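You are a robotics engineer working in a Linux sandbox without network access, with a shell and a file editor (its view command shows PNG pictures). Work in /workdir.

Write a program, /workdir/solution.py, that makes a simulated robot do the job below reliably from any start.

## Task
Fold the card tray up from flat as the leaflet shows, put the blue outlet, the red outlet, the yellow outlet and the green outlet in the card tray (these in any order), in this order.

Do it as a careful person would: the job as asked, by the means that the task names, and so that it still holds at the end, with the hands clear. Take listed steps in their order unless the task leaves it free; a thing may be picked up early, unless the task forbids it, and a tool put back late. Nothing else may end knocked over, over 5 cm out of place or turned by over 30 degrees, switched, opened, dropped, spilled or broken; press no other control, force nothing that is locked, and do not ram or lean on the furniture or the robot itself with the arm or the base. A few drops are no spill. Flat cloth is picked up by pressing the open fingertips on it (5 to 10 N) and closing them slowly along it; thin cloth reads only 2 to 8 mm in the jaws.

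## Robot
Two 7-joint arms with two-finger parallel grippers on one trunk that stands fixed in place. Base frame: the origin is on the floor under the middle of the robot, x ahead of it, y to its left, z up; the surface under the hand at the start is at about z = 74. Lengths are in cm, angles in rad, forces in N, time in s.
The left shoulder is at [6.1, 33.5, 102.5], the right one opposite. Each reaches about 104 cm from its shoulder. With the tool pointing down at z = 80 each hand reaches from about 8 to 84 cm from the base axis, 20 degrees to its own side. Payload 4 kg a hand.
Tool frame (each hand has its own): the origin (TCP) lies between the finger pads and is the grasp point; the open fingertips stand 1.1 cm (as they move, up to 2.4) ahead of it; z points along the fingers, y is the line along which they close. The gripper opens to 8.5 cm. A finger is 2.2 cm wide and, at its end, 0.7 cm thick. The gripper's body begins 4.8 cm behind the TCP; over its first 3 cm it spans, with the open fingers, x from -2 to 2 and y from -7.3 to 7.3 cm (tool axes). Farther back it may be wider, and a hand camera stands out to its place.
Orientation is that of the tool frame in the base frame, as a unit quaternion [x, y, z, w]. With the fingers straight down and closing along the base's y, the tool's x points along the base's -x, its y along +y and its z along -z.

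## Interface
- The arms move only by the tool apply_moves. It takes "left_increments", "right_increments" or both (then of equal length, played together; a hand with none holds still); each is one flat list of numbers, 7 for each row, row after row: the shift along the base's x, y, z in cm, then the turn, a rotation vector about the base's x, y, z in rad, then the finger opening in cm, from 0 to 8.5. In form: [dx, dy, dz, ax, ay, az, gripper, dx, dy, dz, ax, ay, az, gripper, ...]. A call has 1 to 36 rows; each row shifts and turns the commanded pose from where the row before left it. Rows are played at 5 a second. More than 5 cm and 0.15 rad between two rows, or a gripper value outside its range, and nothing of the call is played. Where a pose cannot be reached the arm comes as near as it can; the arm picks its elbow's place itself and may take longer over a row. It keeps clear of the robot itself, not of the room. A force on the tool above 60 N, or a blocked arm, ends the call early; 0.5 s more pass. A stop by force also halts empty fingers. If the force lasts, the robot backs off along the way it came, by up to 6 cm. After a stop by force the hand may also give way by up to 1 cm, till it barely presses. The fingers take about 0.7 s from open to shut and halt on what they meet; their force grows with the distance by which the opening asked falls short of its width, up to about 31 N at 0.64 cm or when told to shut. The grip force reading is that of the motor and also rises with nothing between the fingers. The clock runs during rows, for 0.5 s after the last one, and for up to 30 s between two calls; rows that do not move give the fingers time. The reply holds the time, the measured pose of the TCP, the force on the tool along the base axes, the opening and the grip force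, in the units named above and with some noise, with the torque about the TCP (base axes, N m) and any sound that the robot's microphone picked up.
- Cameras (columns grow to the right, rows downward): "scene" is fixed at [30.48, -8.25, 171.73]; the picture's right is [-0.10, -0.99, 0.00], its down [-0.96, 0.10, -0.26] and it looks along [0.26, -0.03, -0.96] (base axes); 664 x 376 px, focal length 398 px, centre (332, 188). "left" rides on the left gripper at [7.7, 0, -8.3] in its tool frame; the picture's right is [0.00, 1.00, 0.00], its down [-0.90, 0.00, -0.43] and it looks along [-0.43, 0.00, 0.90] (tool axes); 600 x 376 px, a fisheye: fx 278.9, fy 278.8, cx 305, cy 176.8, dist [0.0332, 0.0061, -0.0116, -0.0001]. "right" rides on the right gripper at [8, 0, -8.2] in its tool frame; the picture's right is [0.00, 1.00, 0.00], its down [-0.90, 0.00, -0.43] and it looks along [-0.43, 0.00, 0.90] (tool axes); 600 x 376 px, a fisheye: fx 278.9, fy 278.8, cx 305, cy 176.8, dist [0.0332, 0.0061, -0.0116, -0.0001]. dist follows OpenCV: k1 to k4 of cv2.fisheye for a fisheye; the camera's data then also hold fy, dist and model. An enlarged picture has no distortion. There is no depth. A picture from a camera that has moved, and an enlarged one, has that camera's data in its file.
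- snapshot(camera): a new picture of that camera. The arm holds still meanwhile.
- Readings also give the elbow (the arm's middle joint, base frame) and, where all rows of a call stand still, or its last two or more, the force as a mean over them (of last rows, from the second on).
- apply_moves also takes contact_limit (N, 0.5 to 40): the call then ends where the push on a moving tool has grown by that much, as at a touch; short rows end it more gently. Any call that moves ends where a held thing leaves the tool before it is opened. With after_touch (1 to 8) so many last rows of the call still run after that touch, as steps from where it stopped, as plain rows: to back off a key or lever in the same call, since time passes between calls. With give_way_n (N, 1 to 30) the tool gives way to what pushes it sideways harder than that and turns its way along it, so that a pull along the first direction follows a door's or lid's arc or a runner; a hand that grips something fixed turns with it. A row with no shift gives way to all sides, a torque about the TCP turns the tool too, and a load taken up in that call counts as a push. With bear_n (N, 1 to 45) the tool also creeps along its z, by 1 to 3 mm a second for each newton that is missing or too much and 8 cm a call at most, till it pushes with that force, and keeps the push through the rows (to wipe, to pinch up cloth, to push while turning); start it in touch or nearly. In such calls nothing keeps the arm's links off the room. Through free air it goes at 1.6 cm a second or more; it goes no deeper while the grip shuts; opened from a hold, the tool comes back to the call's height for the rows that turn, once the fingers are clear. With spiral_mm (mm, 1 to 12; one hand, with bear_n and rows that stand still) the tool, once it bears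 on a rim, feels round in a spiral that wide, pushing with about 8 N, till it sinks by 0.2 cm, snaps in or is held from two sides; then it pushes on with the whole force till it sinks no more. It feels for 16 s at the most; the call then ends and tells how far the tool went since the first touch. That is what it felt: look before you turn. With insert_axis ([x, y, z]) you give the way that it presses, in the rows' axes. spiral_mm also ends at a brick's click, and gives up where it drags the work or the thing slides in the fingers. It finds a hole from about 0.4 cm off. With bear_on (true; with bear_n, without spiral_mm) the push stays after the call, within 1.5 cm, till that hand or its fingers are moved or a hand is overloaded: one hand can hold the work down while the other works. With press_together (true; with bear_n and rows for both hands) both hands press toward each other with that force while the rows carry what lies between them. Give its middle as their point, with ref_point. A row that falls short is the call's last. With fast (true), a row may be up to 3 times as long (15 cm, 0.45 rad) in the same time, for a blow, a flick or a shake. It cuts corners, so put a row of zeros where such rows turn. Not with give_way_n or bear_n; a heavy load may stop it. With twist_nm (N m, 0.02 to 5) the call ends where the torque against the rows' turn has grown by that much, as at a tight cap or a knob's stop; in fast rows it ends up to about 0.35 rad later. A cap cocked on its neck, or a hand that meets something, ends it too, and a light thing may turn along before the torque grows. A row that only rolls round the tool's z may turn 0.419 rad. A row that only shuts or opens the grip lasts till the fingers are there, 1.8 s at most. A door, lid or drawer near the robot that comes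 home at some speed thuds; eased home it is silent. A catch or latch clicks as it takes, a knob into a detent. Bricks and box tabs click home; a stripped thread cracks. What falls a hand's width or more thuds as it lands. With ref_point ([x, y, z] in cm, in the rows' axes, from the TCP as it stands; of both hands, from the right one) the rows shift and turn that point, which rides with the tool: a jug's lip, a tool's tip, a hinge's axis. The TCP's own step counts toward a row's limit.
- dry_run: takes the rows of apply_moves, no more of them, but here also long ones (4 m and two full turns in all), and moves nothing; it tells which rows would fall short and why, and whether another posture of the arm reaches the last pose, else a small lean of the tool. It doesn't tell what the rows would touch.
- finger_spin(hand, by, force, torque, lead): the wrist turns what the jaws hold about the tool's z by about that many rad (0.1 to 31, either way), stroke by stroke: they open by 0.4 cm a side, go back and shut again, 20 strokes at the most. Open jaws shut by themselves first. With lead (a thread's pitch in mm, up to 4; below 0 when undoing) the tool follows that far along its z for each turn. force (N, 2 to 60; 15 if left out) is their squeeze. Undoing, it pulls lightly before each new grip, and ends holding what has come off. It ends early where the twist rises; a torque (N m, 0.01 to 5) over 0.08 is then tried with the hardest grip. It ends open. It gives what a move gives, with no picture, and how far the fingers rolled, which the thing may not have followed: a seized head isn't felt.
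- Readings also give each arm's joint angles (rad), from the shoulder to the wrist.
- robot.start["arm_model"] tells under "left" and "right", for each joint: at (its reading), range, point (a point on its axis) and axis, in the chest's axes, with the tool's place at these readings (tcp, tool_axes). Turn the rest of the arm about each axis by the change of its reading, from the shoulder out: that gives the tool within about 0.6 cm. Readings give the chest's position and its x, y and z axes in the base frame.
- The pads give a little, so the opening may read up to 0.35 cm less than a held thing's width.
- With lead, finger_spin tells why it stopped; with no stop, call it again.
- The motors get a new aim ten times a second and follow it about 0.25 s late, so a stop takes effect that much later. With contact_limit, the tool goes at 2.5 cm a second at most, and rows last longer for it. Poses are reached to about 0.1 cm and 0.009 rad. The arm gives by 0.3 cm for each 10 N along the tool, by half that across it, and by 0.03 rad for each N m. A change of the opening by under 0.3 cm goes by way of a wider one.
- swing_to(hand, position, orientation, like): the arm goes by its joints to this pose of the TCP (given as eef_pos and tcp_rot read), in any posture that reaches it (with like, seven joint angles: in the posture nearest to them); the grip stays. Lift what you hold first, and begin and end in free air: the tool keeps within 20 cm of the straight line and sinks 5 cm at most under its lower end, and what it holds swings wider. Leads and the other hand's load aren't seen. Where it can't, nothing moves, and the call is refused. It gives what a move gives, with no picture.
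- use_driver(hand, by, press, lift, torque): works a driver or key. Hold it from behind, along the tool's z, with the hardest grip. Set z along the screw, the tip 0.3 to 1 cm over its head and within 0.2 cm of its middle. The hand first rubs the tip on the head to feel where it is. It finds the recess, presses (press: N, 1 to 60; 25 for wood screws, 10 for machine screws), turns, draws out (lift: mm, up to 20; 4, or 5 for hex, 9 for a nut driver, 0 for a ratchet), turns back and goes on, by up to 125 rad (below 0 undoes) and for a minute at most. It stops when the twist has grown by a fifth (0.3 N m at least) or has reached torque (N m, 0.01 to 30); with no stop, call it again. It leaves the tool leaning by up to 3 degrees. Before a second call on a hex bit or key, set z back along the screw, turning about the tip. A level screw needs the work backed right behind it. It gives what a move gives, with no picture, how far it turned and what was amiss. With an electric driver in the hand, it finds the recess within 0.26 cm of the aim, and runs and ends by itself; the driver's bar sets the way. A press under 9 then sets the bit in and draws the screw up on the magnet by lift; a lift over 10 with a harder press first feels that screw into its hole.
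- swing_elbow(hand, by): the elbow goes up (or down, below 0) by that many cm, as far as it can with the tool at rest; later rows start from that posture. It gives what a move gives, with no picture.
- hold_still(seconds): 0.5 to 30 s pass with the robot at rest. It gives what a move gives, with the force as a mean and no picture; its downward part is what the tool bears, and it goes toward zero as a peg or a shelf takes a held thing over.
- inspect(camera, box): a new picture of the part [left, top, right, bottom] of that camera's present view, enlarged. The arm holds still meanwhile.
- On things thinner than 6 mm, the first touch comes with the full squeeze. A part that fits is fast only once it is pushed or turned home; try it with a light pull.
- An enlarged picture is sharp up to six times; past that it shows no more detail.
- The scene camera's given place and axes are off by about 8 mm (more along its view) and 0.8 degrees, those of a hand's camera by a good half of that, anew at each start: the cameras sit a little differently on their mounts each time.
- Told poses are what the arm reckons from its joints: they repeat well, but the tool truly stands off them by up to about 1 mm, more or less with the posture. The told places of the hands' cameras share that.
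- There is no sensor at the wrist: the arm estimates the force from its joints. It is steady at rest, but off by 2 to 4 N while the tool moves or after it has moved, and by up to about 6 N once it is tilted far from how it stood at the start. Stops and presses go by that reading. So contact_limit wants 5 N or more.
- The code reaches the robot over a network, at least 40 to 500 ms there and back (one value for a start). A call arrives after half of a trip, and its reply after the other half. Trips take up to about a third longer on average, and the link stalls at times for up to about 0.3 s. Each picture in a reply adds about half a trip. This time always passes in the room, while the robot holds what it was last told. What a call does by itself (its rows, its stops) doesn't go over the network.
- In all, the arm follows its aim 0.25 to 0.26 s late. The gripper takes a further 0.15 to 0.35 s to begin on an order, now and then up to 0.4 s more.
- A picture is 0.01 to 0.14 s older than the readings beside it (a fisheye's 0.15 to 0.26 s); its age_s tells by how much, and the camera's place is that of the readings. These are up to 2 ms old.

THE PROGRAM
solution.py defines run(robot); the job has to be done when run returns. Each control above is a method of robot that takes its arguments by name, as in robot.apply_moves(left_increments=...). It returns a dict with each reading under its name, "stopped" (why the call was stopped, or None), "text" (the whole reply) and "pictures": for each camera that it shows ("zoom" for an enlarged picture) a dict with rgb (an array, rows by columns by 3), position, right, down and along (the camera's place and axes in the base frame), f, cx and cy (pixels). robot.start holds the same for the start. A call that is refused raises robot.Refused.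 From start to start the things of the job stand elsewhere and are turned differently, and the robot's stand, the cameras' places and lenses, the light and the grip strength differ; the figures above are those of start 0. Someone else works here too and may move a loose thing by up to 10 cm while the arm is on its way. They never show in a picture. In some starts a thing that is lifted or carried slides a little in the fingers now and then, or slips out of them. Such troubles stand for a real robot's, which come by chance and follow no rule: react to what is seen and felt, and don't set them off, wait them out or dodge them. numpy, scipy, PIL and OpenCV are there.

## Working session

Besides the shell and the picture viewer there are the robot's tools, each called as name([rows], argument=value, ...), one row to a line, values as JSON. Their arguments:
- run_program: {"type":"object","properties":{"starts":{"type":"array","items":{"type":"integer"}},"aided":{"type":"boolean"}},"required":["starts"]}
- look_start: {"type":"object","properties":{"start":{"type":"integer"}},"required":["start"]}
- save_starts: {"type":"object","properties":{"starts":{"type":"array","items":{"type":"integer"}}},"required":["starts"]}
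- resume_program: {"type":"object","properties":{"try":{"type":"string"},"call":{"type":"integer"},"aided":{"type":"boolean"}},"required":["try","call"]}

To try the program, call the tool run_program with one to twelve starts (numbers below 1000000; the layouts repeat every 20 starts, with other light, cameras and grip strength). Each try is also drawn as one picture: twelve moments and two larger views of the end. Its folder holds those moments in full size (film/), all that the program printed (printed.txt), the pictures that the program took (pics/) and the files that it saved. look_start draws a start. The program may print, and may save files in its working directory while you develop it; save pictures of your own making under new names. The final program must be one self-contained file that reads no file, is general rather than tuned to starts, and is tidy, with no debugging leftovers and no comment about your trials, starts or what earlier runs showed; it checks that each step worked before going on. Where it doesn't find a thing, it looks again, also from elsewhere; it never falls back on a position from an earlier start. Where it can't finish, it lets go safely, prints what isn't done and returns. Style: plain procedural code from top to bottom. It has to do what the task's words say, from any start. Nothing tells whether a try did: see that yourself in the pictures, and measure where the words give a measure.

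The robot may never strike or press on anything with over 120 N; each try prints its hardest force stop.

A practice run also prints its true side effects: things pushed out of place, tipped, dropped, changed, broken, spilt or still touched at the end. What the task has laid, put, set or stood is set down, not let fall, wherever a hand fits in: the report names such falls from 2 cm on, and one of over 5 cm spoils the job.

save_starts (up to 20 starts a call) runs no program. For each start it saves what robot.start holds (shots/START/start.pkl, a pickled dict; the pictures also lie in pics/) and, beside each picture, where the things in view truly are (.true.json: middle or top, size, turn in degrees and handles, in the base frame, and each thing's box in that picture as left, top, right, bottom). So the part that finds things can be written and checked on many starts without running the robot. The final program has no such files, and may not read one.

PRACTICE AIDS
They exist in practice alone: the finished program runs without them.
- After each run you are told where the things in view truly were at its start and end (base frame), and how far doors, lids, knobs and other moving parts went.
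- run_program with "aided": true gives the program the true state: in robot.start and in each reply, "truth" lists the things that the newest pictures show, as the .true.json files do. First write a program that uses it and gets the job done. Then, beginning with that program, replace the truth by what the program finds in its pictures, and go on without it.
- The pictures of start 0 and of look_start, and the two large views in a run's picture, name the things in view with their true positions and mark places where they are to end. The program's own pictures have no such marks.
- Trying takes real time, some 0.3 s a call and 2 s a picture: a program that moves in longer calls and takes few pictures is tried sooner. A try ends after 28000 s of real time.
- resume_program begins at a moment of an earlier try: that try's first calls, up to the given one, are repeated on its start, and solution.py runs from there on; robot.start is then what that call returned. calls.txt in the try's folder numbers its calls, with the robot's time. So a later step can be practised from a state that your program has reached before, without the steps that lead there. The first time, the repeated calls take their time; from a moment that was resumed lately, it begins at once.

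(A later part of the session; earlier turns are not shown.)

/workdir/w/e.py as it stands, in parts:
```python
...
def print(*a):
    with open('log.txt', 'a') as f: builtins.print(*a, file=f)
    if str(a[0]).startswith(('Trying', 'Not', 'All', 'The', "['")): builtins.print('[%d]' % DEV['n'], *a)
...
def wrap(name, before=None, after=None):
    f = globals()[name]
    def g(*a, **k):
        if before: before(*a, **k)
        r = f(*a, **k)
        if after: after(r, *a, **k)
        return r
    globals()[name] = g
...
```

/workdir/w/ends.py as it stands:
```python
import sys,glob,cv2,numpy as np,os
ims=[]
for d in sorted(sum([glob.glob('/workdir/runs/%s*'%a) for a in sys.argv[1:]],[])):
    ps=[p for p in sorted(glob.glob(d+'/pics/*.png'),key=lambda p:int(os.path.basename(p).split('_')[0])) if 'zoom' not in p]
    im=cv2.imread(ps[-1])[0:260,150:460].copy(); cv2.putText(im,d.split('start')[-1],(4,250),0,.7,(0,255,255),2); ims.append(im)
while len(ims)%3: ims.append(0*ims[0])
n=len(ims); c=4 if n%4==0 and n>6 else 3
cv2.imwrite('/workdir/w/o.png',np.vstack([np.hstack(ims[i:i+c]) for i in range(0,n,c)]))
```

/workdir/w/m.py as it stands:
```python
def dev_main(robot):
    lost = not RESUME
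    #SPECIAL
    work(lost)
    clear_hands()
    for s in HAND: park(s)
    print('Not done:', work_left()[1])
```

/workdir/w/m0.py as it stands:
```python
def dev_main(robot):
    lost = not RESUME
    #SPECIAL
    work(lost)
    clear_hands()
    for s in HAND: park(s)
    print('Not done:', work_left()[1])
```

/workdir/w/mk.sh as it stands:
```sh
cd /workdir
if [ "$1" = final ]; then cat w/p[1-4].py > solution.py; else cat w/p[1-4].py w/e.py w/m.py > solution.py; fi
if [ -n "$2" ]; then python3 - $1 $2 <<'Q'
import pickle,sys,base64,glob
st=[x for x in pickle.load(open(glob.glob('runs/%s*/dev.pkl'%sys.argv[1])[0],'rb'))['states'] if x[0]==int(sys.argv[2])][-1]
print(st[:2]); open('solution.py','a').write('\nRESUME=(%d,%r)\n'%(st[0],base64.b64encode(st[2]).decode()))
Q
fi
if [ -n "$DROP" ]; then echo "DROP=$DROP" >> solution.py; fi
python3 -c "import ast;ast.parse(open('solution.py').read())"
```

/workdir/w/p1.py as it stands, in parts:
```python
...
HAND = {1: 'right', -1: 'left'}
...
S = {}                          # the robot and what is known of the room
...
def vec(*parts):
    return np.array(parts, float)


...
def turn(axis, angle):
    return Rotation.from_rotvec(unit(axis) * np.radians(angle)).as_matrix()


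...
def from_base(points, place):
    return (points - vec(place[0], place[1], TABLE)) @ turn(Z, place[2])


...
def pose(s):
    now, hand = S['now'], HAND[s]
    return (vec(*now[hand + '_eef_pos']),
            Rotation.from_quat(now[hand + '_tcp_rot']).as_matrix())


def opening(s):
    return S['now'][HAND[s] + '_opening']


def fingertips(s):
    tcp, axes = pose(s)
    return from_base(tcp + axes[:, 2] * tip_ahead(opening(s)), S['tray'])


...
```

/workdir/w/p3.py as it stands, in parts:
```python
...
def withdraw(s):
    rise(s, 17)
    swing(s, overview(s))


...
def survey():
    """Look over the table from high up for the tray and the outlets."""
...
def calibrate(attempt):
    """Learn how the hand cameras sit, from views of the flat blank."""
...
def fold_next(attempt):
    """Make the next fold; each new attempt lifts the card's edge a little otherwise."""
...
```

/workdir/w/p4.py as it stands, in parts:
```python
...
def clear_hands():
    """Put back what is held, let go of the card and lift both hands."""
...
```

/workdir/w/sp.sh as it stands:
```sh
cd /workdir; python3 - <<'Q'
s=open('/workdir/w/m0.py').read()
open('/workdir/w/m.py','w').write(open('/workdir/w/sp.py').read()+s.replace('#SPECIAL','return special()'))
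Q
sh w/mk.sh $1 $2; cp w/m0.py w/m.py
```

run_program(starts=[113,114,115,116,117,118,119,120])

```text
start 113: the program ran to its end; ended at 1031 s after 408 calls; force stops 0; side effects: none; picture: runs/065_start113/film.png
truly, at the start (base frame, cm): card tray middle [37.9, -0.8, 74.1], turned -96.0 degrees; blue outlet middle [65.1, 19.7, 76.9], turned -180.0 degrees; card tray inside top [38.3, -0.8, 74.3], turned -96.0 degrees; red outlet middle [59.6, 5.5, 76.9], turned 179.0 degrees; yellow outlet middle [64.3, -6.5, 76.9], turned 89.0 degrees; green outlet middle [63.0, -20.0, 76.9], turned -9.0 degrees; card tray left back ear middle [49.1, 11.7, 74.1], turned to 0.0 degrees (shut 90.0, open 0.0); card tray right back ear middle [46.4, -15.2, 74.1], turned to 0.0 degrees (shut 90.0, open 0.0); card tray left wall top middle [39.6, 17.1, 74.1], turned to 0.0 degrees (shut 90.0, open 0.0); card tray left inner wall middle [40.0, 20.8, 74.1], turned to 0.0 degrees (shut 90.0, open 0.0); card tray right inner wall middle [35.7, -22.4, 74.1], turned to 0.0 degrees (shut 90.0, open 0.0); card tray left outer wall middle [39.3, 13.4, 74.1], turned to 0.0 degrees (shut 90.0, open 0.0); card tray right wall top middle [36.1, -18.7, 74.1], turned to 0.0 degrees (shut 90.0, open 0.0); card tray right outer wall middle [36.5, -15.0, 74.1], turned to 0.0 degrees (shut 90.0, open 0.0); card tray back wall middle [47.9, -1.8, 74.1], turned to 0.0 degrees (shut 90.0, open 0.0); card tray left front ear middle [29.3, 13.6, 74.1], turned to 0.0 degrees (shut 90.0, open 0.0)
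truly, at the end (base frame, cm): card tray middle [38.8, 5.0, 74.1], turned -90.0 degrees; blue outlet middle [41.8, 9.9, 77.2], turned -179.0 degrees; card tray inside top [39.2, 5.0, 74.3], turned -90.0 degrees; red outlet middle [35.6, 1.3, 77.2], turned -180.0 degrees; yellow outlet middle [42.0, 0.1, 77.2], turned 1.0 degrees; green outlet middle [35.5, 8.8, 77.2], turned 1.0 degrees; lamp barrel middle [50.4, -63.5, 75.6], turned -90.0 degrees; frosted lens middle [50.4, -72.5, 75.2], turned -90.0 degrees; heat sink middle [62.4, -70.5, 75.2], turned -90.0 degrees; card tray left wall top middle [38.7, 15.5, 81.0], turned to 88.0 degrees (shut 90.0, open 0.0); glare ring middle [50.4, -81.5, 74.9], turned -90.0 degrees; card tray left outer wall middle [38.7, 15.8, 77.6], turned to 89.6 degrees (shut 90.0, open 0.0)
truly, parts that move: card tray left back ear turns from 90 (shut) to 0 (open) degrees: 0 at the start, -28.1 to 144.1 on the way, 89.6 at the end; card tray right back ear turns from 90 (shut) to 0 (open) degrees: 0 at the start, -28.1 to 145.7 on the way, 89.6 at the end; card tray left wall top turns from 90 (shut) to 0 (open) degrees: 0 at the start, -0.1 to 98.1 on the way, 88 at the end; card tray left inner wall turns from 90 (shut) to 0 (open) degrees: 0 at the start, -0.1 to 109.2 on the way, 91.4 at the end; card tray right inner wall turns from 90 (shut) to 0 (open) degrees: 0 at the start, 0 to 110.5 on the way, 91.8 at the end; card tray left outer wall turns from 90 (shut) to 0 (open) degrees: 0 at the start, 0 to 90.4 on the way, 89.6 at the end; card tray right wall top turns from 90 (shut) to 0 (open) degrees: 0 at the start, 0 to 98.3 on the way, 87.6 at the end; card tray right outer wall turns from 90 (shut) to 0 (open) degrees: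 0 at the start, 0 to 90.4 on the way, 89.6 at the end
All done.

start 114: the program ran to its end; ended at 971 s after 413 calls; force stops 0; side effects: none; picture: runs/065_start114/film.png
truly, at the start (base frame, cm): card tray middle [45.9, -6.1, 74.1], turned -118.0 degrees; blue outlet middle [66.9, 6.1, 76.9], turned -128.0 degrees; card tray inside top [46.2, -6.3, 74.3], turned -118.0 degrees; red outlet middle [66.2, -4.5, 76.9], turned -4.0 degrees; yellow outlet middle [65.4, -19.8, 76.9], turned -53.0 degrees; green outlet middle [66.6, -32.6, 76.9], turned 88.0 degrees; card tray right back ear middle [48.1, -22.7, 74.1], turned to 0.0 degrees (shut 90.0, open 0.0); card tray left front ear middle [43.6, 10.5, 74.1], turned to 0.0 degrees (shut 90.0, open 0.0); card tray left outer wall middle [52.6, 6.4, 74.1], turned to 0.0 degrees (shut 90.0, open 0.0); card tray right inner wall middle [35.5, -25.2, 74.1], turned to 0.0 degrees (shut 90.0, open 0.0); card tray left wall top middle [54.4, 9.7, 74.1], turned to 0.0 degrees (shut 90.0, open 0.0); card tray right wall top middle [37.3, -21.9, 74.1], turned to 0.0 degrees (shut 90.0, open 0.0); card tray left inner wall middle [56.2, 12.9, 74.1], turned to 0.0 degrees (shut 90.0, open 0.0); card tray front wall middle [37.0, -1.3, 74.1], turned to 0.0 degrees (shut 90.0, open 0.0); card tray right outer wall middle [39.1, -18.7, 74.1], turned to 0.0 degrees (shut 90.0, open 0.0); card tray left back ear middle [61.0, 1.0, 74.1], turned to 0.0 degrees (shut 90.0, open 0.0)
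truly, at the end (base frame, cm): card tray middle [41.5, 1.0, 74.1], turned -100.0 degrees; blue outlet middle [45.7, 5.3, 77.2], turned 170.0 degrees; card tray inside top [41.9, 0.9, 74.3], turned -100.0 degrees; red outlet middle [43.9, -4.2, 77.2], turned -10.0 degrees; yellow outlet middle [37.7, -3.3, 77.2], turned -10.0 degrees; green outlet middle [39.7, 6.4, 77.2], turned 169.0 degrees; lamp barrel middle [55.4, -63.5, 75.6], turned -90.0 degrees; frosted lens middle [55.4, -72.5, 75.2], turned -90.0 degrees; glare ring middle [55.4, -81.5, 74.9], turned -90.0 degrees
truly, parts that move: card tray right back ear turns from 90 (shut) to 0 (open) degrees: 0 at the start, -27.9 to 146.8 on the way, 89.6 at the end; card tray left front ear turns from 90 (shut) to 0 (open) degrees: 0 at the start, -37.6 to 143.9 on the way, 89.6 at the end; card tray left outer wall turns from 90 (shut) to 0 (open) degrees: 0 at the start, 0 to 90.4 on the way, 89.6 at the end; card tray right inner wall turns from 90 (shut) to 0 (open) degrees: 0 at the start, 0 to 109.7 on the way, 90.8 at the end; card tray left wall top turns from 90 (shut) to 0 (open) degrees: 0 at the start, -0.1 to 98 on the way, 87.9 at the end; card tray right wall top turns from 90 (shut) to 0 (open) degrees: 0 at the start, 0 to 98.6 on the way, 88.6 at the end; card tray left inner wall turns from 90 (shut) to 0 (open) degrees: 0 at the start, 0 to 109.8 on the way, 91.5 at the end; card tray front wall turns from 90 (shut) to 0 (open) degrees: 0 at the start, 0 to 149.4 on the way, 87.3 at the end
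All done.

start 115: the program ran to its end; ended at 1008 s after 418 calls; force stops 0; side effects: none; picture: runs/065_start115/film.png
truly, at the start (base frame, cm): card tray middle [43.3, -3.5, 74.1], turned -87.0 degrees; blue outlet middle [61.4, 17.6, 76.9], turned -97.0 degrees; card tray inside top [43.7, -3.4, 74.3], turned -87.0 degrees; red outlet middle [61.9, 7.7, 76.9], turned -35.0 degrees; yellow outlet middle [64.8, -8.6, 76.9], turned -47.0 degrees; green outlet middle [59.5, -21.5, 76.9], turned -66.0 degrees; card tray right inner wall middle [44.5, -25.1, 74.1], turned to 0.0 degrees (shut 90.0, open 0.0); card tray left inner wall middle [42.1, 18.2, 74.1], turned to 0.0 degrees (shut 90.0, open 0.0); card tray right wall top middle [44.3, -21.4, 74.1], turned to 0.0 degrees (shut 90.0, open 0.0); card tray left wall top middle [42.3, 14.5, 74.1], turned to 0.0 degrees (shut 90.0, open 0.0); card tray left back ear middle [52.5, 10.5, 74.1], turned to 0.0 degrees (shut 90.0, open 0.0); card tray left outer wall middle [42.5, 10.8, 74.1], turned to 0.0 degrees (shut 90.0, open 0.0); card tray right outer wall middle [44.1, -17.7, 74.1], turned to 0.0 degrees (shut 90.0, open 0.0); card tray right back ear middle [53.9, -16.4, 74.1], turned to 0.0 degrees (shut 90.0, open 0.0); card tray right front ear middle [34.1, -17.5, 74.1], turned to 0.0 degrees (shut 90.0, open 0.0); card tray left front ear middle [32.7, 9.5, 74.1], turned to 0.0 degrees (shut 90.0, open 0.0)
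truly, at the end (base frame, cm): card tray middle [42.3, 2.8, 74.1], turned -90.0 degrees; blue outlet middle [39.2, 7.7, 77.2], turned -180.0 degrees; card tray inside top [42.7, 2.8, 74.3], turned -90.0 degrees; red outlet middle [45.3, 6.5, 77.2], turned 0.0 degrees; yellow outlet middle [45.3, -2.1, 77.2], turned 0.0 degrees; green outlet middle [39.0, -2.1, 77.2], turned 0.0 degrees; lamp barrel middle [50.4, -53.5, 75.6], turned -90.0 degrees; frosted lens middle [50.4, -62.5, 75.2], turned -90.0 degrees; glare ring middle [50.4, -71.5, 74.9], turned -90.0 degrees; heat sink middle [62.4, -60.5, 75.2], turned -90.0 degrees; diode board middle [60.4, -71.0, 74.9], turned -90.0 degrees
truly, parts that move: card tray right inner wall turns from 90 (shut) to 0 (open) degrees: 0 at the start, 0 to 109.2 on the way, 92 at the end; card tray left inner wall turns from 90 (shut) to 0 (open) degrees: 0 at the start, -0.1 to 109.4 on the way, 91.1 at the end; card tray right wall top turns from 90 (shut) to 0 (open) degrees: 0 at the start, 0 to 98.4 on the way, 87.4 at the end; card tray left wall top turns from 90 (shut) to 0 (open) degrees: 0 at the start, -0.1 to 97.9 on the way, 88.3 at the end; card tray left back ear turns from 90 (shut) to 0 (open) degrees: 0 at the start, -27.9 to 145.7 on the way, 89.6 at the end; card tray left outer wall turns from 90 (shut) to 0 (open) degrees: 0 at the start, 0 to 90.4 on the way, 89.6 at the end; card tray right outer wall turns from 90 (shut) to 0 (open) degrees: 0 at the start, 0 to 90.4 on the way, 89.6 at the end; card tray right back ear turns from 90 (shut) to 0 (open) degrees: 0 at the start, -27.9 to 144.6 on the way, 89.6 at the end
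All done.

start 116: the program ran to its end; ended at 1012 s after 409 calls; force stops 0; side effects: none; picture: runs/065_start116/film.png
truly, at the start (base frame, cm): card tray middle [42.7, -9.7, 74.1], turned -117.0 degrees; blue outlet middle [66.6, 24.1, 76.9], turned -57.0 degrees; card tray inside top [43.1, -9.9, 74.3], turned -117.0 degrees; red outlet middle [65.8, -3.7, 76.9], turned 23.0 degrees; yellow outlet middle [67.3, 10.4, 76.9], turned -95.0 degrees; green outlet middle [65.2, -13.7, 76.9], turned 118.0 degrees; card tray back wall middle [51.7, -14.3, 74.1], turned to 0.0 degrees (shut 90.0, open 0.0); card tray left inner wall middle [52.6, 9.6, 74.1], turned to 0.0 degrees (shut 90.0, open 0.0); card tray right back ear middle [45.4, -26.2, 74.1], turned to 0.0 degrees (shut 90.0, open 0.0); card tray left wall top middle [50.9, 6.3, 74.1], turned to 0.0 degrees (shut 90.0, open 0.0); card tray left front ear middle [40.1, 6.8, 74.1], turned to 0.0 degrees (shut 90.0, open 0.0); card tray right outer wall middle [36.2, -22.4, 74.1], turned to 0.0 degrees (shut 90.0, open 0.0); card tray left outer wall middle [49.2, 3.0, 74.1], turned to 0.0 degrees (shut 90.0, open 0.0); card tray right wall top middle [34.5, -25.7, 74.1], turned to 0.0 degrees (shut 90.0, open 0.0); card tray left back ear middle [57.7, -2.2, 74.1], turned to 0.0 degrees (shut 90.0, open 0.0); card tray right inner wall middle [32.8, -29.0, 74.1], turned to 0.0 degrees (shut 90.0, open 0.0)
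truly, at the end (base frame, cm): card tray middle [43.7, -2.0, 74.1], turned -106.0 degrees; blue outlet middle [47.7, 0.5, 77.2], turned -16.0 degrees; card tray inside top [44.1, -2.1, 74.3], turned -106.0 degrees; red outlet middle [41.6, 2.3, 77.2], turned -16.0 degrees; yellow outlet middle [45.3, -7.6, 77.2], turned -16.0 degrees; green outlet middle [39.5, -4.6, 77.2], turned 165.0 degrees; lamp barrel middle [55.4, -58.5, 75.6], turned -90.0 degrees; frosted lens middle [55.4, -67.5, 75.2], turned -90.0 degrees; glare ring middle [55.4, -76.5, 74.9], turned -90.0 degrees; heat sink middle [67.4, -65.5, 75.2], turned -90.0 degrees
truly, parts that move: card tray back wall turns from 90 (shut) to 0 (open) degrees: 0 at the start, 0 to 148.4 on the way, 85.9 at the end; card tray left inner wall turns from 90 (shut) to 0 (open) degrees: 0 at the start, -0.1 to 109.2 on the way, 92.2 at the end; card tray right back ear turns from 90 (shut) to 0 (open) degrees: 0 at the start, -33.2 to 142.7 on the way, 89.6 at the end; card tray left wall top turns from 90 (shut) to 0 (open) degrees: 0 at the start, -0.1 to 98.5 on the way, 87.2 at the end; card tray left front ear turns from 90 (shut) to 0 (open) degrees: 0 at the start, -28.7 to 146.7 on the way, 89.6 at the end; card tray right outer wall turns from 90 (shut) to 0 (open) degrees: 0 at the start, 0 to 90.4 on the way, 89.6 at the end; card tray left outer wall turns from 90 (shut) to 0 (open) degrees: 0 at the start, 0 to 90.4 on the way, 89.6 at the end; card tray right wall top turns from 90 (shut) to 0 (open) degrees: 0 at the start, 0 to 98.1 on the way, 88.1 at the end
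All done.

start 117: the program ran to its end; ended at 1022 s after 422 calls; force stops 0; side effects: none; picture: runs/065_start117/film.png
truly, at the start (base frame, cm): card tray middle [42.8, 3.5, 74.1], turned -69.0 degrees; blue outlet middle [60.0, 18.4, 76.9], turned -35.0 degrees; card tray inside top [43.2, 3.6, 74.3], turned -69.0 degrees; red outlet middle [61.9, 6.3, 76.9], turned -148.0 degrees; yellow outlet middle [64.3, -8.4, 76.9], turned -113.0 degrees; green outlet middle [64.4, -19.6, 76.9], turned 107.0 degrees; card tray right inner wall middle [50.4, -16.8, 74.1], turned to 0.0 degrees (shut 90.0, open 0.0); card tray right wall top middle [49.2, -13.4, 74.1], turned to 0.0 degrees (shut 90.0, open 0.0); card tray right outer wall middle [47.8, -9.9, 74.1], turned to 0.0 degrees (shut 90.0, open 0.0); card tray right front ear middle [38.3, -12.6, 74.1], turned to 0.0 degrees (shut 90.0, open 0.0); card tray left back ear middle [47.4, 19.6, 74.1], turned to 0.0 degrees (shut 90.0, open 0.0); card tray right back ear middle [56.9, -5.7, 74.1], turned to 0.0 degrees (shut 90.0, open 0.0); card tray left wall top middle [36.5, 20.3, 74.1], turned to 0.0 degrees (shut 90.0, open 0.0); card tray left outer wall middle [37.8, 16.8, 74.1], turned to 0.0 degrees (shut 90.0, open 0.0); card tray left inner wall middle [35.2, 23.8, 74.1], turned to 0.0 degrees (shut 90.0, open 0.0); card tray back wall middle [52.3, 7.0, 74.1], turned to 0.0 degrees (shut 90.0, open 0.0)
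truly, at the end (base frame, cm): card tray middle [40.9, 9.8, 74.1], turned -90.0 degrees; blue outlet middle [37.9, 13.5, 77.2], turned 1.0 degrees; card tray inside top [41.3, 9.8, 74.3], turned -90.0 degrees; red outlet middle [37.8, 6.2, 77.2], turned 180.0 degrees; yellow outlet middle [44.1, 14.9, 77.2], turned -179.0 degrees; green outlet middle [44.0, 6.2, 77.2], turned -180.0 degrees; lamp barrel middle [50.4, -53.5, 75.6], turned -90.0 degrees; frosted lens middle [50.4, -62.5, 75.2], turned -90.0 degrees; glare ring middle [50.4, -71.5, 74.9], turned -90.0 degrees; heat sink middle [62.4, -60.5, 75.2], turned -90.0 degrees; card tray left wall top middle [40.9, 20.4, 81.0], turned to 88.6 degrees (shut 90.0, open 0.0); card tray left outer wall middle [40.9, 20.7, 77.6], turned to 89.6 degrees (shut 90.0, open 0.0); card tray left front ear middle [37.0, 20.3, 77.6], turned to 89.6 degrees (shut 90.0, open 0.0); card tray left inner wall middle [40.9, 20.0, 77.6], turned to 90.8 degrees (shut 90.0, open 0.0); diode board middle [60.4, -71.0, 74.9], turned -90.0 degrees; card tray left back ear middle [44.7, 20.4, 77.6], turned to 89.6 degrees (shut 90.0, open 0.0)
truly, parts that move: card tray right inner wall turns from 90 (shut) to 0 (open) degrees: 0 at the start, 0 to 108.7 on the way, 92.3 at the end; card tray right wall top turns from 90 (shut) to 0 (open) degrees: 0 at the start, 0 to 97.1 on the way, 87.1 at the end; card tray right outer wall turns from 90 (shut) to 0 (open) degrees: 0 at the start, 0 to 90.4 on the way, 89.6 at the end; card tray right front ear turns from 90 (shut) to 0 (open) degrees: 0 at the start, -28 to 144.8 on the way, 89.6 at the end; card tray left back ear turns from 90 (shut) to 0 (open) degrees: 0 at the start, -29.4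 to 146.7 on the way, 89.6 at the end; card tray right back ear turns from 90 (shut) to 0 (open) degrees: 0 at the start, -29.4 to 146.9 on the way, 89.6 at the end; card tray left wall top turns from 90 (shut) to 0 (open) degrees: 0 at the start, 0 to 97.3 on the way, 88.6 at the end; card tray left outer wall turns from 90 (shut) to 0 (open) degrees: 0 at the start, 0 to 90.4 on the way, 89.6 at the end
All done.

start 118: the program ran to its end; ended at 1169 s after 480 calls; force stops 0; side effects: none; picture: runs/065_start118/film.png
truly, at the start (base frame, cm): card tray middle [43.1, 20.0, 74.1], turned -95.0 degrees; blue outlet middle [61.5, 11.5, 76.9], turned -46.0 degrees; card tray inside top [43.5, 19.9, 74.3], turned -95.0 degrees; red outlet middle [62.4, 23.1, 76.9], turned 80.0 degrees; yellow outlet middle [60.2, 32.9, 76.9], turned -5.0 degrees; green outlet middle [63.8, -11.6, 76.9], turned 26.0 degrees; card tray right inner wall middle [41.1, -1.6, 74.1], turned to 0.0 degrees (shut 90.0, open 0.0); card tray right wall top middle [41.4, 2.1, 74.1], turned to 0.0 degrees (shut 90.0, open 0.0); card tray right outer wall middle [41.8, 5.8, 74.1], turned to 0.0 degrees (shut 90.0, open 0.0); card tray right back ear middle [51.7, 5.6, 74.1], turned to 0.0 degrees (shut 90.0, open 0.0); card tray left inner wall middle [45.1, 41.5, 74.1], turned to 0.0 degrees (shut 90.0, open 0.0); card tray right front ear middle [32.0, 7.5, 74.1], turned to 0.0 degrees (shut 90.0, open 0.0); card tray left wall top middle [44.8, 37.9, 74.1], turned to 0.0 degrees (shut 90.0, open 0.0); card tray left back ear middle [54.3, 32.5, 74.1], turned to 0.0 degrees (shut 90.0, open 0.0); card tray left outer wall middle [44.4, 34.2, 74.1], turned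 to 0.0 degrees (shut 90.0, open 0.0); card tray back wall middle [53.1, 19.0, 74.1], turned to 0.0 degrees (shut 90.0, open 0.0)
truly, at the end (base frame, cm): card tray middle [41.1, 27.6, 74.1], turned -99.0 degrees; blue outlet middle [44.7, 30.9, 77.2], turned -9.0 degrees; card tray inside top [41.4, 27.5, 74.3], turned -99.0 degrees; red outlet middle [37.5, 24.3, 77.2], turned 170.0 degrees; yellow outlet middle [38.4, 31.8, 77.2], turned -9.0 degrees; green outlet middle [43.3, 22.2, 77.2], turned -9.0 degrees; card tray left wall top middle [42.7, 38.0, 81.0], turned to 89.0 degrees (shut 90.0, open 0.0); card tray left front ear middle [38.9, 38.6, 77.6], turned to 89.6 degrees (shut 90.0, open 0.0); card tray left outer wall middle [42.8, 38.3, 77.6], turned to 89.6 degrees (shut 90.0, open 0.0); card tray left inner wall middle [42.7, 37.6, 77.6], turned to 90.4 degrees (shut 90.0, open 0.0); lamp barrel middle [50.4, -48.5, 75.6], turned -90.0 degrees; card tray left back ear middle [46.5, 37.3, 77.6], turned to 89.6 degrees (shut 90.0, open 0.0); frosted lens middle [50.4, -57.5, 75.2], turned -90.0 degrees; glare ring middle [50.4, -66.5, 74.9], turned -90.0 degrees; card tray front wall middle [34.3, 28.7, 77.6], turned to 86.1 degrees (shut 90.0, open 0.0); heat sink middle [62.4, -55.5, 75.2], turned -90.0 degrees
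truly, parts that move: card tray right inner wall turns from 90 (shut) to 0 (open) degrees: 0 at the start, 0 to 108.8 on the way, 93.6 at the end; card tray right wall top turns from 90 (shut) to 0 (open) degrees: 0 at the start, 0 to 97.9 on the way, 85.8 at the end; card tray right outer wall turns from 90 (shut) to 0 (open) degrees: 0 at the start, 0 to 90.4 on the way, 89.6 at the end; card tray right back ear turns from 90 (shut) to 0 (open) degrees: 0 at the start, -31.7 to 146.4 on the way, 89.6 at the end; card tray left inner wall turns from 90 (shut) to 0 (open) degrees: 0 at the start, 0 to 110 on the way, 90.4 at the end; card tray right front ear turns from 90 (shut) to 0 (open) degrees: 0 at the start, -27.9 to 143.6 on the way, 89.6 at the end; card tray left wall top turns from 90 (shut) to 0 (open) degrees: 0 at the start, 0 to 98.9 on the way, 89 at the end; card tray left back ear turns from 90 (shut) to 0 (open) degrees: 0 at the start, -31.7 to 147.6 on the way, 89.6 at the end
Trying again, since the outlet slipped out of the fingers
Trying again, since the outlet slipped out of the fingers
All done.

start 119: the program ran to its end; ended at 1009 s after 412 calls; force stops 0; side effects: none; picture: runs/065_start119/film.png
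truly, at the start (base frame, cm): card tray middle [36.8, 7.4, 74.1], turned -66.0 degrees; blue outlet middle [62.3, 17.2, 76.9], turned 44.0 degrees; card tray inside top [37.2, 7.6, 74.3], turned -66.0 degrees; red outlet middle [64.7, 31.6, 76.9], turned -84.0 degrees; yellow outlet middle [65.3, -2.1, 76.9], turned 97.0 degrees; green outlet middle [68.2, -11.2, 76.9], turned 4.0 degrees; card tray left back ear middle [40.5, 23.7, 74.1], turned to 0.0 degrees (shut 90.0, open 0.0); card tray back wall middle [46.1, 11.4, 74.1], turned to 0.0 degrees (shut 90.0, open 0.0); card tray right inner wall middle [45.5, -12.4, 74.1], turned to 0.0 degrees (shut 90.0, open 0.0); card tray right wall top middle [44.1, -9.1, 74.1], turned to 0.0 degrees (shut 90.0, open 0.0); card tray right outer wall middle [42.6, -5.6, 74.1], turned to 0.0 degrees (shut 90.0, open 0.0); card tray left outer wall middle [31.1, 20.5, 74.1], turned to 0.0 degrees (shut 90.0, open 0.0); card tray left wall top middle [29.6, 23.9, 74.1], turned to 0.0 degrees (shut 90.0, open 0.0); card tray right front ear middle [33.2, -8.9, 74.1], turned to 0.0 degrees (shut 90.0, open 0.0); card tray left inner wall middle [28.1, 27.2, 74.1], turned to 0.0 degrees (shut 90.0, open 0.0); card tray right back ear middle [51.3, -1.0, 74.1], turned to 0.0 degrees (shut 90.0, open 0.0)
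truly, at the end (base frame, cm): card tray middle [45.5, 13.2, 74.1], turned -90.0 degrees; blue outlet middle [42.4, 16.9, 77.2], turned 0.0 degrees; card tray inside top [45.9, 13.2, 74.3], turned -90.0 degrees; red outlet middle [48.6, 16.7, 77.2], turned 0.0 degrees; yellow outlet middle [42.3, 9.5, 77.2], turned -180.0 degrees; green outlet middle [48.7, 8.2, 77.2], turned 1.0 degrees; lamp barrel middle [50.4, -48.5, 75.6], turned -90.0 degrees; frosted lens middle [50.4, -57.5, 75.2], turned -90.0 degrees; glare ring middle [50.4, -66.5, 74.9], turned -90.0 degrees; card tray left wall top middle [45.5, 23.7, 81.0], turned to 88.0 degrees (shut 90.0, open 0.0); heat sink middle [62.4, -55.5, 75.2], turned -90.0 degrees; card tray left front ear middle [41.6, 23.7, 77.6], turned to 89.6 degrees (shut 90.0, open 0.0); card tray left outer wall middle [45.5, 24.0, 77.6], turned to 89.6 degrees (shut 90.0, open 0.0); diode board middle [60.4, -66.0, 74.9], turned -90.0 degrees; card tray left inner wall middle [45.5, 23.3, 77.6], turned to 91.4 degrees (shut 90.0, open 0.0); card tray left back ear middle [49.3, 23.7, 77.6], turned to 89.6 degrees (shut 90.0, open 0.0)
truly, parts that move: card tray left back ear turns from 90 (shut) to 0 (open) degrees: 0 at the start, -46.7 to 145.2 on the way, 89.6 at the end; card tray back wall turns from 90 (shut) to 0 (open) degrees: 0 at the start, 0 to 151.8 on the way, 87 at the end; card tray right inner wall turns from 90 (shut) to 0 (open) degrees: 0 at the start, 0 to 109.2 on the way, 93.8 at the end; card tray right wall top turns from 90 (shut) to 0 (open) degrees: 0 at the start, -0.1 to 97.6 on the way, 85.6 at the end; card tray right outer wall turns from 90 (shut) to 0 (open) degrees: 0 at the start, 0 to 90.4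 on the way, 89.6 at the end; card tray left outer wall turns from 90 (shut) to 0 (open) degrees: 0 at the start, 0 to 90.4 on the way, 89.6 at the end; card tray left wall top turns from 90 (shut) to 0 (open) degrees: 0 at the start, 0 to 98 on the way, 88 at the end; card tray right front ear turns from 90 (shut) to 0 (open) degrees: 0 at the start, -29.7 to 144.5 on the way, 89.6 at the end
All done.

start 120: the program ran to its end; ended at 674 s after 266 calls; force stops 0; side effects: none; picture: runs/065_start120/film.png
truly, at the start (base frame, cm): card tray middle [49.2, -6.3, 74.1], turned -57.0 degrees; blue outlet middle [69.3, 11.7, 76.9], turned -44.0 degrees; card tray inside top [49.5, -6.0, 74.3], turned -57.0 degrees; red outlet middle [70.5, -10.8, 76.9], turned -93.0 degrees; yellow outlet middle [72.0, -19.6, 76.9], turned 168.0 degrees; green outlet middle [73.7, -30.9, 76.9], turned -110.0 degrees; card tray right front ear middle [48.2, -23.0, 74.1], turned to 0.0 degrees (shut 90.0, open 0.0); card tray right inner wall middle [61.0, -24.4, 74.1], turned to 0.0 degrees (shut 90.0, open 0.0); card tray right wall top middle [59.0, -21.3, 74.1], turned to 0.0 degrees (shut 90.0, open 0.0); card tray right outer wall middle [57.0, -18.2, 74.1], turned to 0.0 degrees (shut 90.0, open 0.0); card tray left outer wall middle [41.4, 5.7, 74.1], turned to 0.0 degrees (shut 90.0, open 0.0); card tray left back ear middle [50.1, 10.5, 74.1], turned to 0.0 degrees (shut 90.0, open 0.0); card tray left wall top middle [39.4, 8.8, 74.1], turned to 0.0 degrees (shut 90.0, open 0.0); card tray left inner wall middle [37.3, 11.9, 74.1], turned to 0.0 degrees (shut 90.0, open 0.0); card tray left front ear middle [33.5, -0.4, 74.1], turned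 to 0.0 degrees (shut 90.0, open 0.0); card tray back wall middle [57.6, -0.8, 74.1], turned to 0.0 degrees (shut 90.0, open 0.0)
truly, at the end (base frame, cm): card tray middle [49.3, -4.2, 74.1], turned -59.0 degrees; blue outlet middle [69.3, 11.7, 76.9], turned -44.0 degrees; card tray inside top [49.6, -4.0, 74.3], turned -59.0 degrees; red outlet middle [70.5, -10.8, 76.9], turned -93.0 degrees; yellow outlet middle [72.0, -19.6, 76.9], turned 168.0 degrees; green outlet middle [73.7, -30.9, 76.9], turned -110.0 degrees; lamp barrel middle [60.4, -63.5, 75.6], turned -90.0 degrees; frosted lens middle [60.4, -72.5, 75.2], turned -90.0 degrees; card tray right front ear middle [47.7, -20.8, 74.2], turned to 0.0 degrees (shut 90.0, open 0.0)
truly, parts that move: card tray right front ear turns from 90 (shut) to 0 (open) degrees: 0 at the start, 0 to 0 on the way, 0 at the end; card tray right inner wall turns from 90 (shut) to 0 (open) degrees: 0 at the start, 0 to 0 on the way, -0 at the end; card tray right wall top turns from 90 (shut) to 0 (open) degrees: 0 at the start, 0 to 0 on the way, -0 at the end; card tray right outer wall turns from 90 (shut) to 0 (open) degrees: 0 at the start, 0 to 0.4 on the way, 0.2 at the end; card tray left outer wall turns from 90 (shut) to 0 (open) degrees: 0 at the start, 0 to 0.3 on the way, 0.1 at the end; card tray left back ear turns from 90 (shut) to 0 (open) degrees: 0 at the start, 0 to 0.3 on the way, 0.3 at the end; card tray left wall top turns from 90 (shut) to 0 (open) degrees: 0 at the start, -0.1 to 0 on the way, -0.1 at the end; card tray left inner wall turns from 90 (shut) to 0 (open) degrees: 0 at the start, -0.1 to 0 on the way, -0.1 at the end
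Trying again, since the long wall stands at only 0 degrees
Trying again, since the long wall stands at only 0 degrees
Trying again, since the long wall stands at only 0 degrees
Trying again, since the long wall stands at only 0 degrees
Trying again, since the long wall stands at only 0 degrees
Not done: fold the front wall; fold the back wall; fold the right ears; fold the left ears; fold the right end; fold the left end; put in the blue outlet; put in the red outlet; put in the yellow outlet; put in the green outlet
```

```bash
cd /workdir; python3 w/ends.py 065
```

```text
(no output)
```

View /workdir/w/o.png

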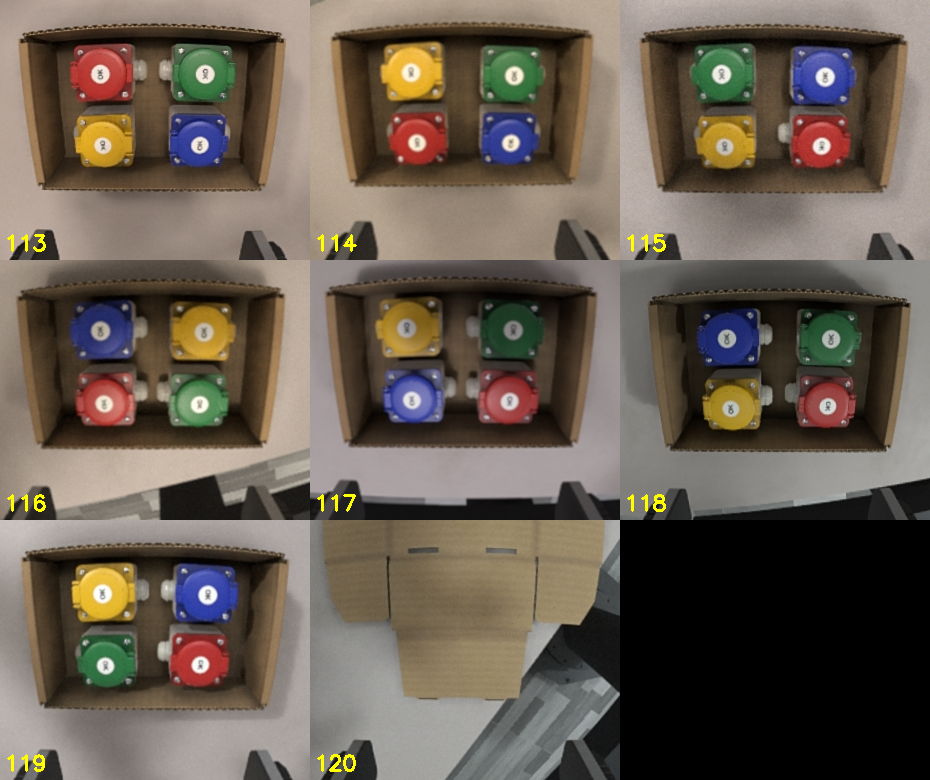

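View /workdir/runs/065_start120/film.png

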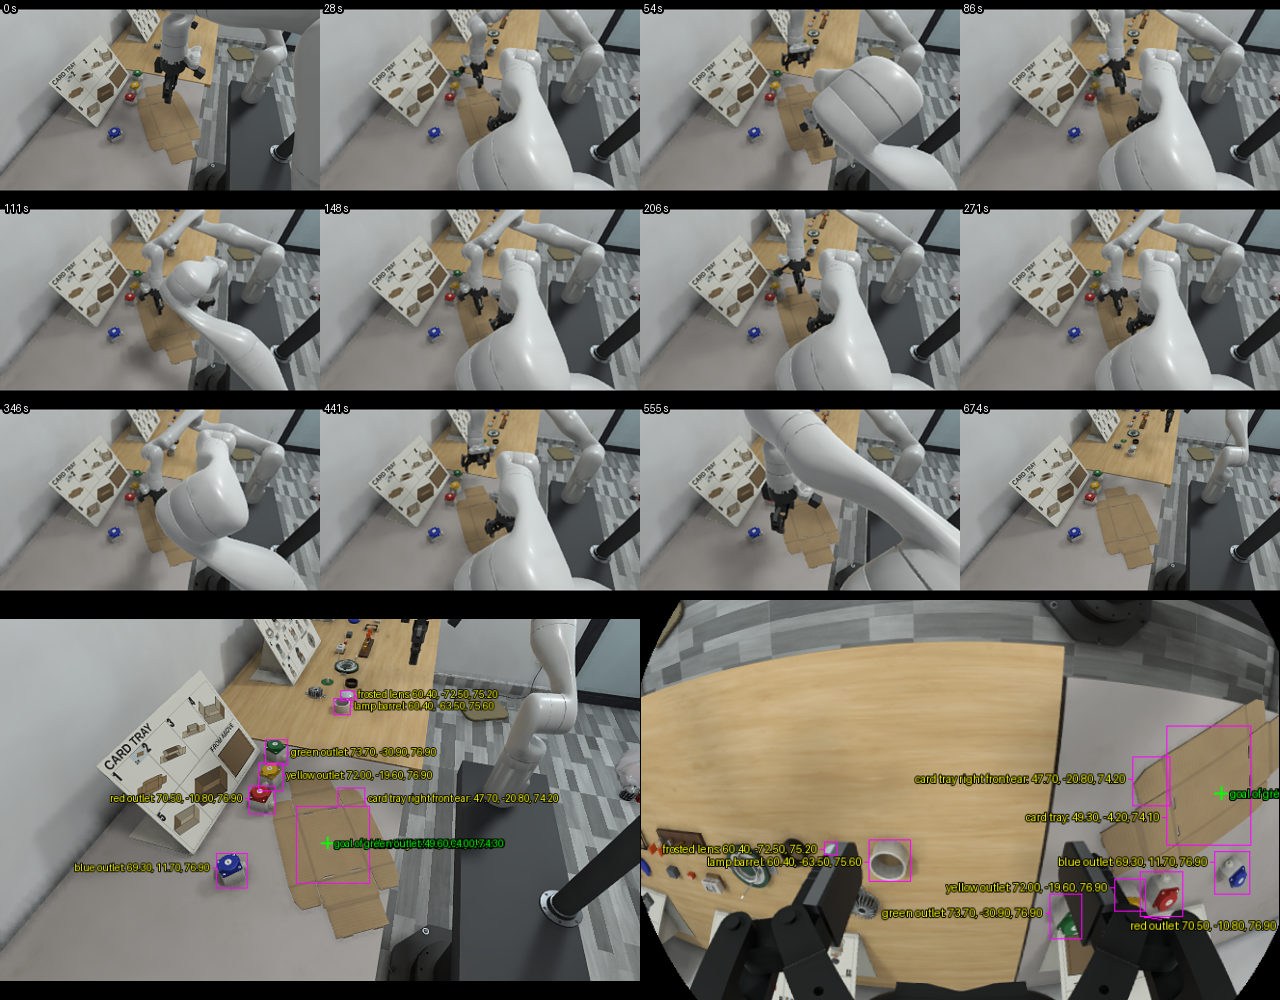

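```bash
cd /workdir; sed -n '38,90p' runs/065_start120/calls.txt | tr '\n' ';'; grep -h "off\|force\|pinned\|angle\|cal " runs/0*_start{60,80,40,20}/log.txt 2>/dev/null | head -30
```

```text
38 61.3 s hold_still;39 61.4 s snapshot;40 64.5 s apply_moves;41 65.6 s hold_still;42 65.7 s snapshot;43 67.4 s apply_moves;44 68.5 s hold_still;45 68.7 s snapshot;46 69.9 s apply_moves;47 74.7 s swing_to;48 75.5 s apply_moves;49 78.1 s apply_moves;50 79.2 s hold_still;51 79.3 s snapshot;52 85.9 s swing_to;53 87.2 s apply_moves;54 88.4 s apply_moves;55 91.8 s apply_moves;56 94.0 s apply_moves;57 95.3 s apply_moves;58 96.1 s apply_moves;59 97.2 s hold_still;60 97.3 s snapshot;61 104.3 s swing_to;62 105.8 s apply_moves;63 107.8 s apply_moves;64 111.4 s apply_moves;65 113.8 s apply_moves;66 115.8 s apply_moves;67 117.8 s apply_moves;68 119.6 s apply_moves;69 127.4 s apply_moves;70 129.6 s apply_moves;71 138.2 s hold_still;72 141.4 s apply_moves;73 142.9 s apply_moves;74 148.5 s swing_to;75 149.8 s apply_moves;76 150.6 s apply_moves;77 151.8 s hold_still;78 151.9 s snapshot;79 155.6 s apply_moves;80 156.5 s apply_moves;81 158.5 s apply_moves;82 166.7 s swing_to;83 168.0 s apply_moves;84 177.6 s swing_to;85 178.4 s apply_moves;86 179.5 s hold_still;87 179.6 s snapshot;88 180.8 s hold_still;89 180.9 s snapshot;90 185.2 s swing_to;  cal [ 0.55  0.05 -0.51 -0.18  0.17 -0.33] [-0.07  0.03  0.12 -0.03 -0.44  0.24] err[-0.03, -0.08, 0.11] 
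   pinned [2.51 3.   0.24] [-0.2, 1.4, -1.3, 1.4, 1.0, 1.2, -0.4]
   angle ('wall', -1) 84
   pinned [-2.51 -3.01  0.27] [-0.1, 1.0, -0.9, 2.0, 1.3, 0.5, -1.9]
   angle ('wall', 1) 86
   pinned [-4.   -0.13  0.64] [0.0, 0.8, -0.6, 2.0, 0.5, 0.2, -2.6]
   angle ('ear', 1, -1) 85
   angle ('ear', 1, 1) 85
   pinned [3.97 0.04 0.58] [-0.1, 1.0, -0.8, 1.7, 0.5, 0.7, -2.1]
   angle ('ear', -1, -1) 85
   angle ('ear', -1, 1) 85
   pinned [-4.01 -0.12  0.62] [0.0, 0.8, -0.6, 1.9, 0.5, 0.3, -2.7]
   angle ('end', 1) 36
   angle ('end', 1) 90
   pinned [4.   0.06 0.59] [-0.1, 1.0, -0.8, 1.6, 0.5, 0.7, -2.1]
   angle ('end', -1) 36
   angle ('end', -1) 90
  cal [-0.38 -0.12  0.68  0.04  0.31 -0.7 ] [-0.02  0.4  -0.16 -0.05 -0.42 -0.68] err[0.06, -0.01, 0.22] 
   pinned [2.52 2.97 0.27] [-0.2, 1.4, -1.3, 1.4, 1.0, 1.2, -0.4]
   angle ('wall', -1) 84
   pinned [ 2.55 -2.94  0.27] [-0.2, 1.3, -1.2, 1.8, 1.1, 0.9, -1.0]
   angle ('wall', 1) 0
   pinned [ 2.55 -3.05  0.27] [-0.2, 1.3, -1.2, 1.7, 1.1, 0.9, -1.1]
   angle ('wall', 1) 84
   pinned [-3.91 -0.14  0.64] [0.0, 0.8, -0.5, 2.0, 0.4, 0.2, -2.6]
   angle ('ear', 1, -1) 85
   angle ('ear', 1, 1) 85
   pinned [4.06 0.12 0.62] [-0.1, 1.0, -0.8, 1.6, 0.5, 0.7, -2.1]
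   angle ('ear', -1, -1) 85
   angle ('ear', -1, 1) 85
```

```bash
cd /workdir; cat > w/sp.py <<'Q'
def special():
    survey()
    for s in HAND: withdraw(s)
    calibrate(0)
    def after(r, s, way, *a, **k):
        if DEV.get('tr'):
            t = DEV['T'].get('card tray'); R = turn(Z, S['tray'][2])
            print('  [%d] s%+d tip' % (DEV['n'], s), fingertips(s).round(2), 'aim', ((S['aim'][s][0] - pose(s)[0]) @ R).round(2), 'g%.2f' % opening(s), 'F', (vec(*S['now'][HAND[s] + '_ft_force']) @ R).round(0), 'pinF', (vec(*S['now'][HAND[-s] + '_ft_force']) @ R).round(0), fingertips(-s).round(2), 'tray', from_base(vec(*t['centre']), S['tray']).round(1), 'FW', DEV['T'].get('card tray front wall', {}).get('now'), r)
    wrap('go', after=after)
    wrap('get_under', before=lambda *a: DEV.update(tr=1))
    wrap('withdraw', before=lambda *a: DEV.update(tr=0))
    try: fold_next(0)
    except Trouble as e: print('Trying', e)
    clear_hands()
Q
sh w/sp.sh
```

```text
(no output)
```

run_program(starts=[120], aided=true)

```text
start 120: the program ran to its end; ended at 160 s after 81 calls; force stops 0; side effects: none; picture: runs/066_start120/film.png
truly, at the start (base frame, cm): card tray middle [49.2, -6.3, 74.1], turned -57.0 degrees; blue outlet middle [69.3, 11.7, 76.9], turned -44.0 degrees; card tray inside top [49.5, -6.0, 74.3], turned -57.0 degrees; red outlet middle [70.5, -10.8, 76.9], turned -93.0 degrees; yellow outlet middle [72.0, -19.6, 76.9], turned 168.0 degrees; green outlet middle [73.7, -30.9, 76.9], turned -110.0 degrees; card tray right front ear middle [48.2, -23.0, 74.1], turned to 0.0 degrees (shut 90.0, open 0.0); card tray right inner wall middle [61.0, -24.4, 74.1], turned to 0.0 degrees (shut 90.0, open 0.0); card tray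 right wall top middle [59.0, -21.3, 74.1], turned to 0.0 degrees (shut 90.0, open 0.0); card tray right outer wall middle [57.0, -18.2, 74.1], turned to 0.0 degrees (shut 90.0, open 0.0); card tray left outer wall middle [41.4, 5.7, 74.1], turned to 0.0 degrees (shut 90.0, open 0.0); card tray left back ear middle [50.1, 10.5, 74.1], turned to 0.0 degrees (shut 90.0, open 0.0); card tray left wall top middle [39.4, 8.8, 74.1], turned to 0.0 degrees (shut 90.0, open 0.0); card tray left inner wall middle [37.3, 11.9, 74.1], turned to 0.0 degrees (shut 90.0, open 0.0); card tray left front ear middle [33.5, -0.4, 74.1], turned to 0.0 degrees (shut 90.0, open 0.0); card tray back wall middle [57.6, -0.8, 74.1], turned to 0.0 degrees (shut 90.0, open 0.0)
truly, at the end (base frame, cm): card tray middle [49.3, -5.8, 74.1], turned -57.0 degrees; blue outlet middle [69.3, 11.7, 76.9], turned -44.0 degrees; card tray inside top [49.6, -5.6, 74.3], turned -57.0 degrees; red outlet middle [70.5, -10.8, 76.9], turned -93.0 degrees; yellow outlet middle [72.0, -19.6, 76.9], turned 168.0 degrees; green outlet middle [73.7, -30.9, 76.9], turned -110.0 degrees; card tray right outer wall middle [56.9, -17.8, 74.2], turned to 0.4 degrees (shut 90.0, open 0.0); card tray left wall top middle [39.6, 9.4, 74.2], turned to -0.0 degrees (shut 90.0, open 0.0); card tray left inner wall middle [37.6, 12.5, 74.2], turned to -0.1 degrees (shut 90.0, open 0.0); card tray right back ear middle [64.9, -11.8, 74.2], turned to 0.6 degrees (shut 90.0, open 0.0); card tray left outer wall middle [41.6, 6.2, 74.2], turned to 0.2 degrees (shut 90.0, open 0.0); card tray right wall top middle [59.0, -21.0, 74.2], turned to 0.0 degrees (shut 90.0, open 0.0); card tray back wall middle [57.7, -0.4, 74.2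], turned to 0.2 degrees (shut 90.0, open 0.0); card tray right inner wall middle [60.9, -24.1, 74.2], turned to -0.0 degrees (shut 90.0, open 0.0); card tray left front ear middle [33.6, 0.2, 74.2], turned to 0.1 degrees (shut 90.0, open 0.0); card tray right front ear middle [48.2, -22.5, 74.2], turned to 0.0 degrees (shut 90.0, open 0.0)
truly, parts that move: card tray right front ear turns from 90 (shut) to 0 (open) degrees: 0 at the start, 0 to 0 on the way, 0 at the end; card tray right inner wall turns from 90 (shut) to 0 (open) degrees: 0 at the start, 0 to 0 on the way, -0 at the end; card tray right wall top turns from 90 (shut) to 0 (open) degrees: 0 at the start, 0 to 0 on the way, 0 at the end; card tray right outer wall turns from 90 (shut) to 0 (open) degrees: 0 at the start, 0 to 0.4 on the way, 0.4 at the end; card tray left outer wall turns from 90 (shut) to 0 (open) degrees: 0 at the start, 0 to 0.3 on the way, 0.2 at the end; card tray left back ear turns from 90 (shut) to 0 (open) degrees: 0 at the start, 0 to 0 on the way, 0 at the end; card tray left wall top turns from 90 (shut) to 0 (open) degrees: 0 at the start, 0 to 0 on the way, -0 at the end; card tray left inner wall turns from 90 (shut) to 0 (open) degrees: 0 at the start, -0.1 to 0 on the way, -0.1 at the end
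[78] Trying the long wall stands at only 0 degrees
```

```bash
cd /workdir; cat runs/066_start120/log.txt | cut -c1-220
```

```text
  cal [ 0.15  0.02 -0.06 -0.85 -0.12 -0.42] [-0.09 -0.03 -0.34  0.44  0.03  0.03] err[-0.02, -0.07, 0.21] 
== [48] t=76 fold_wall(-1, -1, 0.67)
  see-1 [49.2, -6.4, -56.8] err[-0.04, -0.1, 0.16] 
  see-1 [49.2, -6.4, -56.8] err[0.01, -0.17, 0.23] 
   pinned [2.53 2.97 0.26] [-0.2, 1.3, -1.3, 1.4, 1.0, 1.2, -0.4]
  [63] s-1 tip [ -5.91 -15.85   7.94] aim [-0.05  0.02  0.06] g4.00 F [ 0.  1. -1.] pinF [  2. -13.  39.] [2.55 3.02 0.26] tray [-0.1  0.1  0.1] FW 0.0 False
  [64] s-1 tip [ -5.97 -15.9    0.78] aim [0.02 0.07 0.02] g4.00 F [ 1. -0. -1.] pinF [  2. -12.  39.] [2.55 3.03 0.26] tray [-0.1  0.2  0.1] FW 0.0 False
  [65] s-1 tip [ -5.99 -15.85   0.02] aim [0. 0. 0.] g4.00 F [ 1. -0. -1.] pinF [  1. -13.  39.] [2.55 3.05 0.27] tray [-0.1  0.2  0.1] FW 0.0 True
  [66] s-1 tip [ -5.98 -14.46   0.04] aim [0.02 0.39 0.02] g4.05 F [-1. -4. -1.] pinF [  1. -11.  39.] [2.54 3.16 0.27] tray [-0.1  0.3  0.1] FW 0.0 False
  [67] s-1 tip [ -6.02 -14.21   0.64] aim [0.02 0.24 0.09] g4.00 F [-1. -3. -1.] pinF [  1. -10.  39.] [2.54 3.24 0.29] tray [-0.1  0.3  0.1] FW 7.2 False
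  [68] s-1 tip [ -5.78 -14.3    0.69] aim [0.08 0.34 0.04] g4.00 F [-2. -5. -2.] pinF [  1. -10.  38.] [2.54 3.26 0.29] tray [-0.2  0.4  0.1] FW 1.6 False
  [70] s-1 tip [-5.83 -2.85  2.53] aim [0.02 0.04 0.04] g4.00 F [ 0.  0. -1.] pinF [ 2. -8. 38.] [2.54 3.28 0.29] tray [-0.1  0.4  0.1] FW 0.0 False
  [72] s-1 tip [ -5.86 -10.54   4.74] aim [ 0.01  0.02 -0.03] g4.00 F [ 1.  0. -1.] pinF [ 3. -7. 39.] [2.54 3.3  0.29] tray [-0.1  0.4  0.1] FW 0.0 False
  see-1 [49.5, -6.1, -57.3] err[-0.04, -0.1, -0.31] 
   angle ('wall', -1) 0
Trying the long wall stands at only 0 degrees
   [80] STOP stopped in row 2 (right hand): the held thing left the tool; the commanded pose is now the
```

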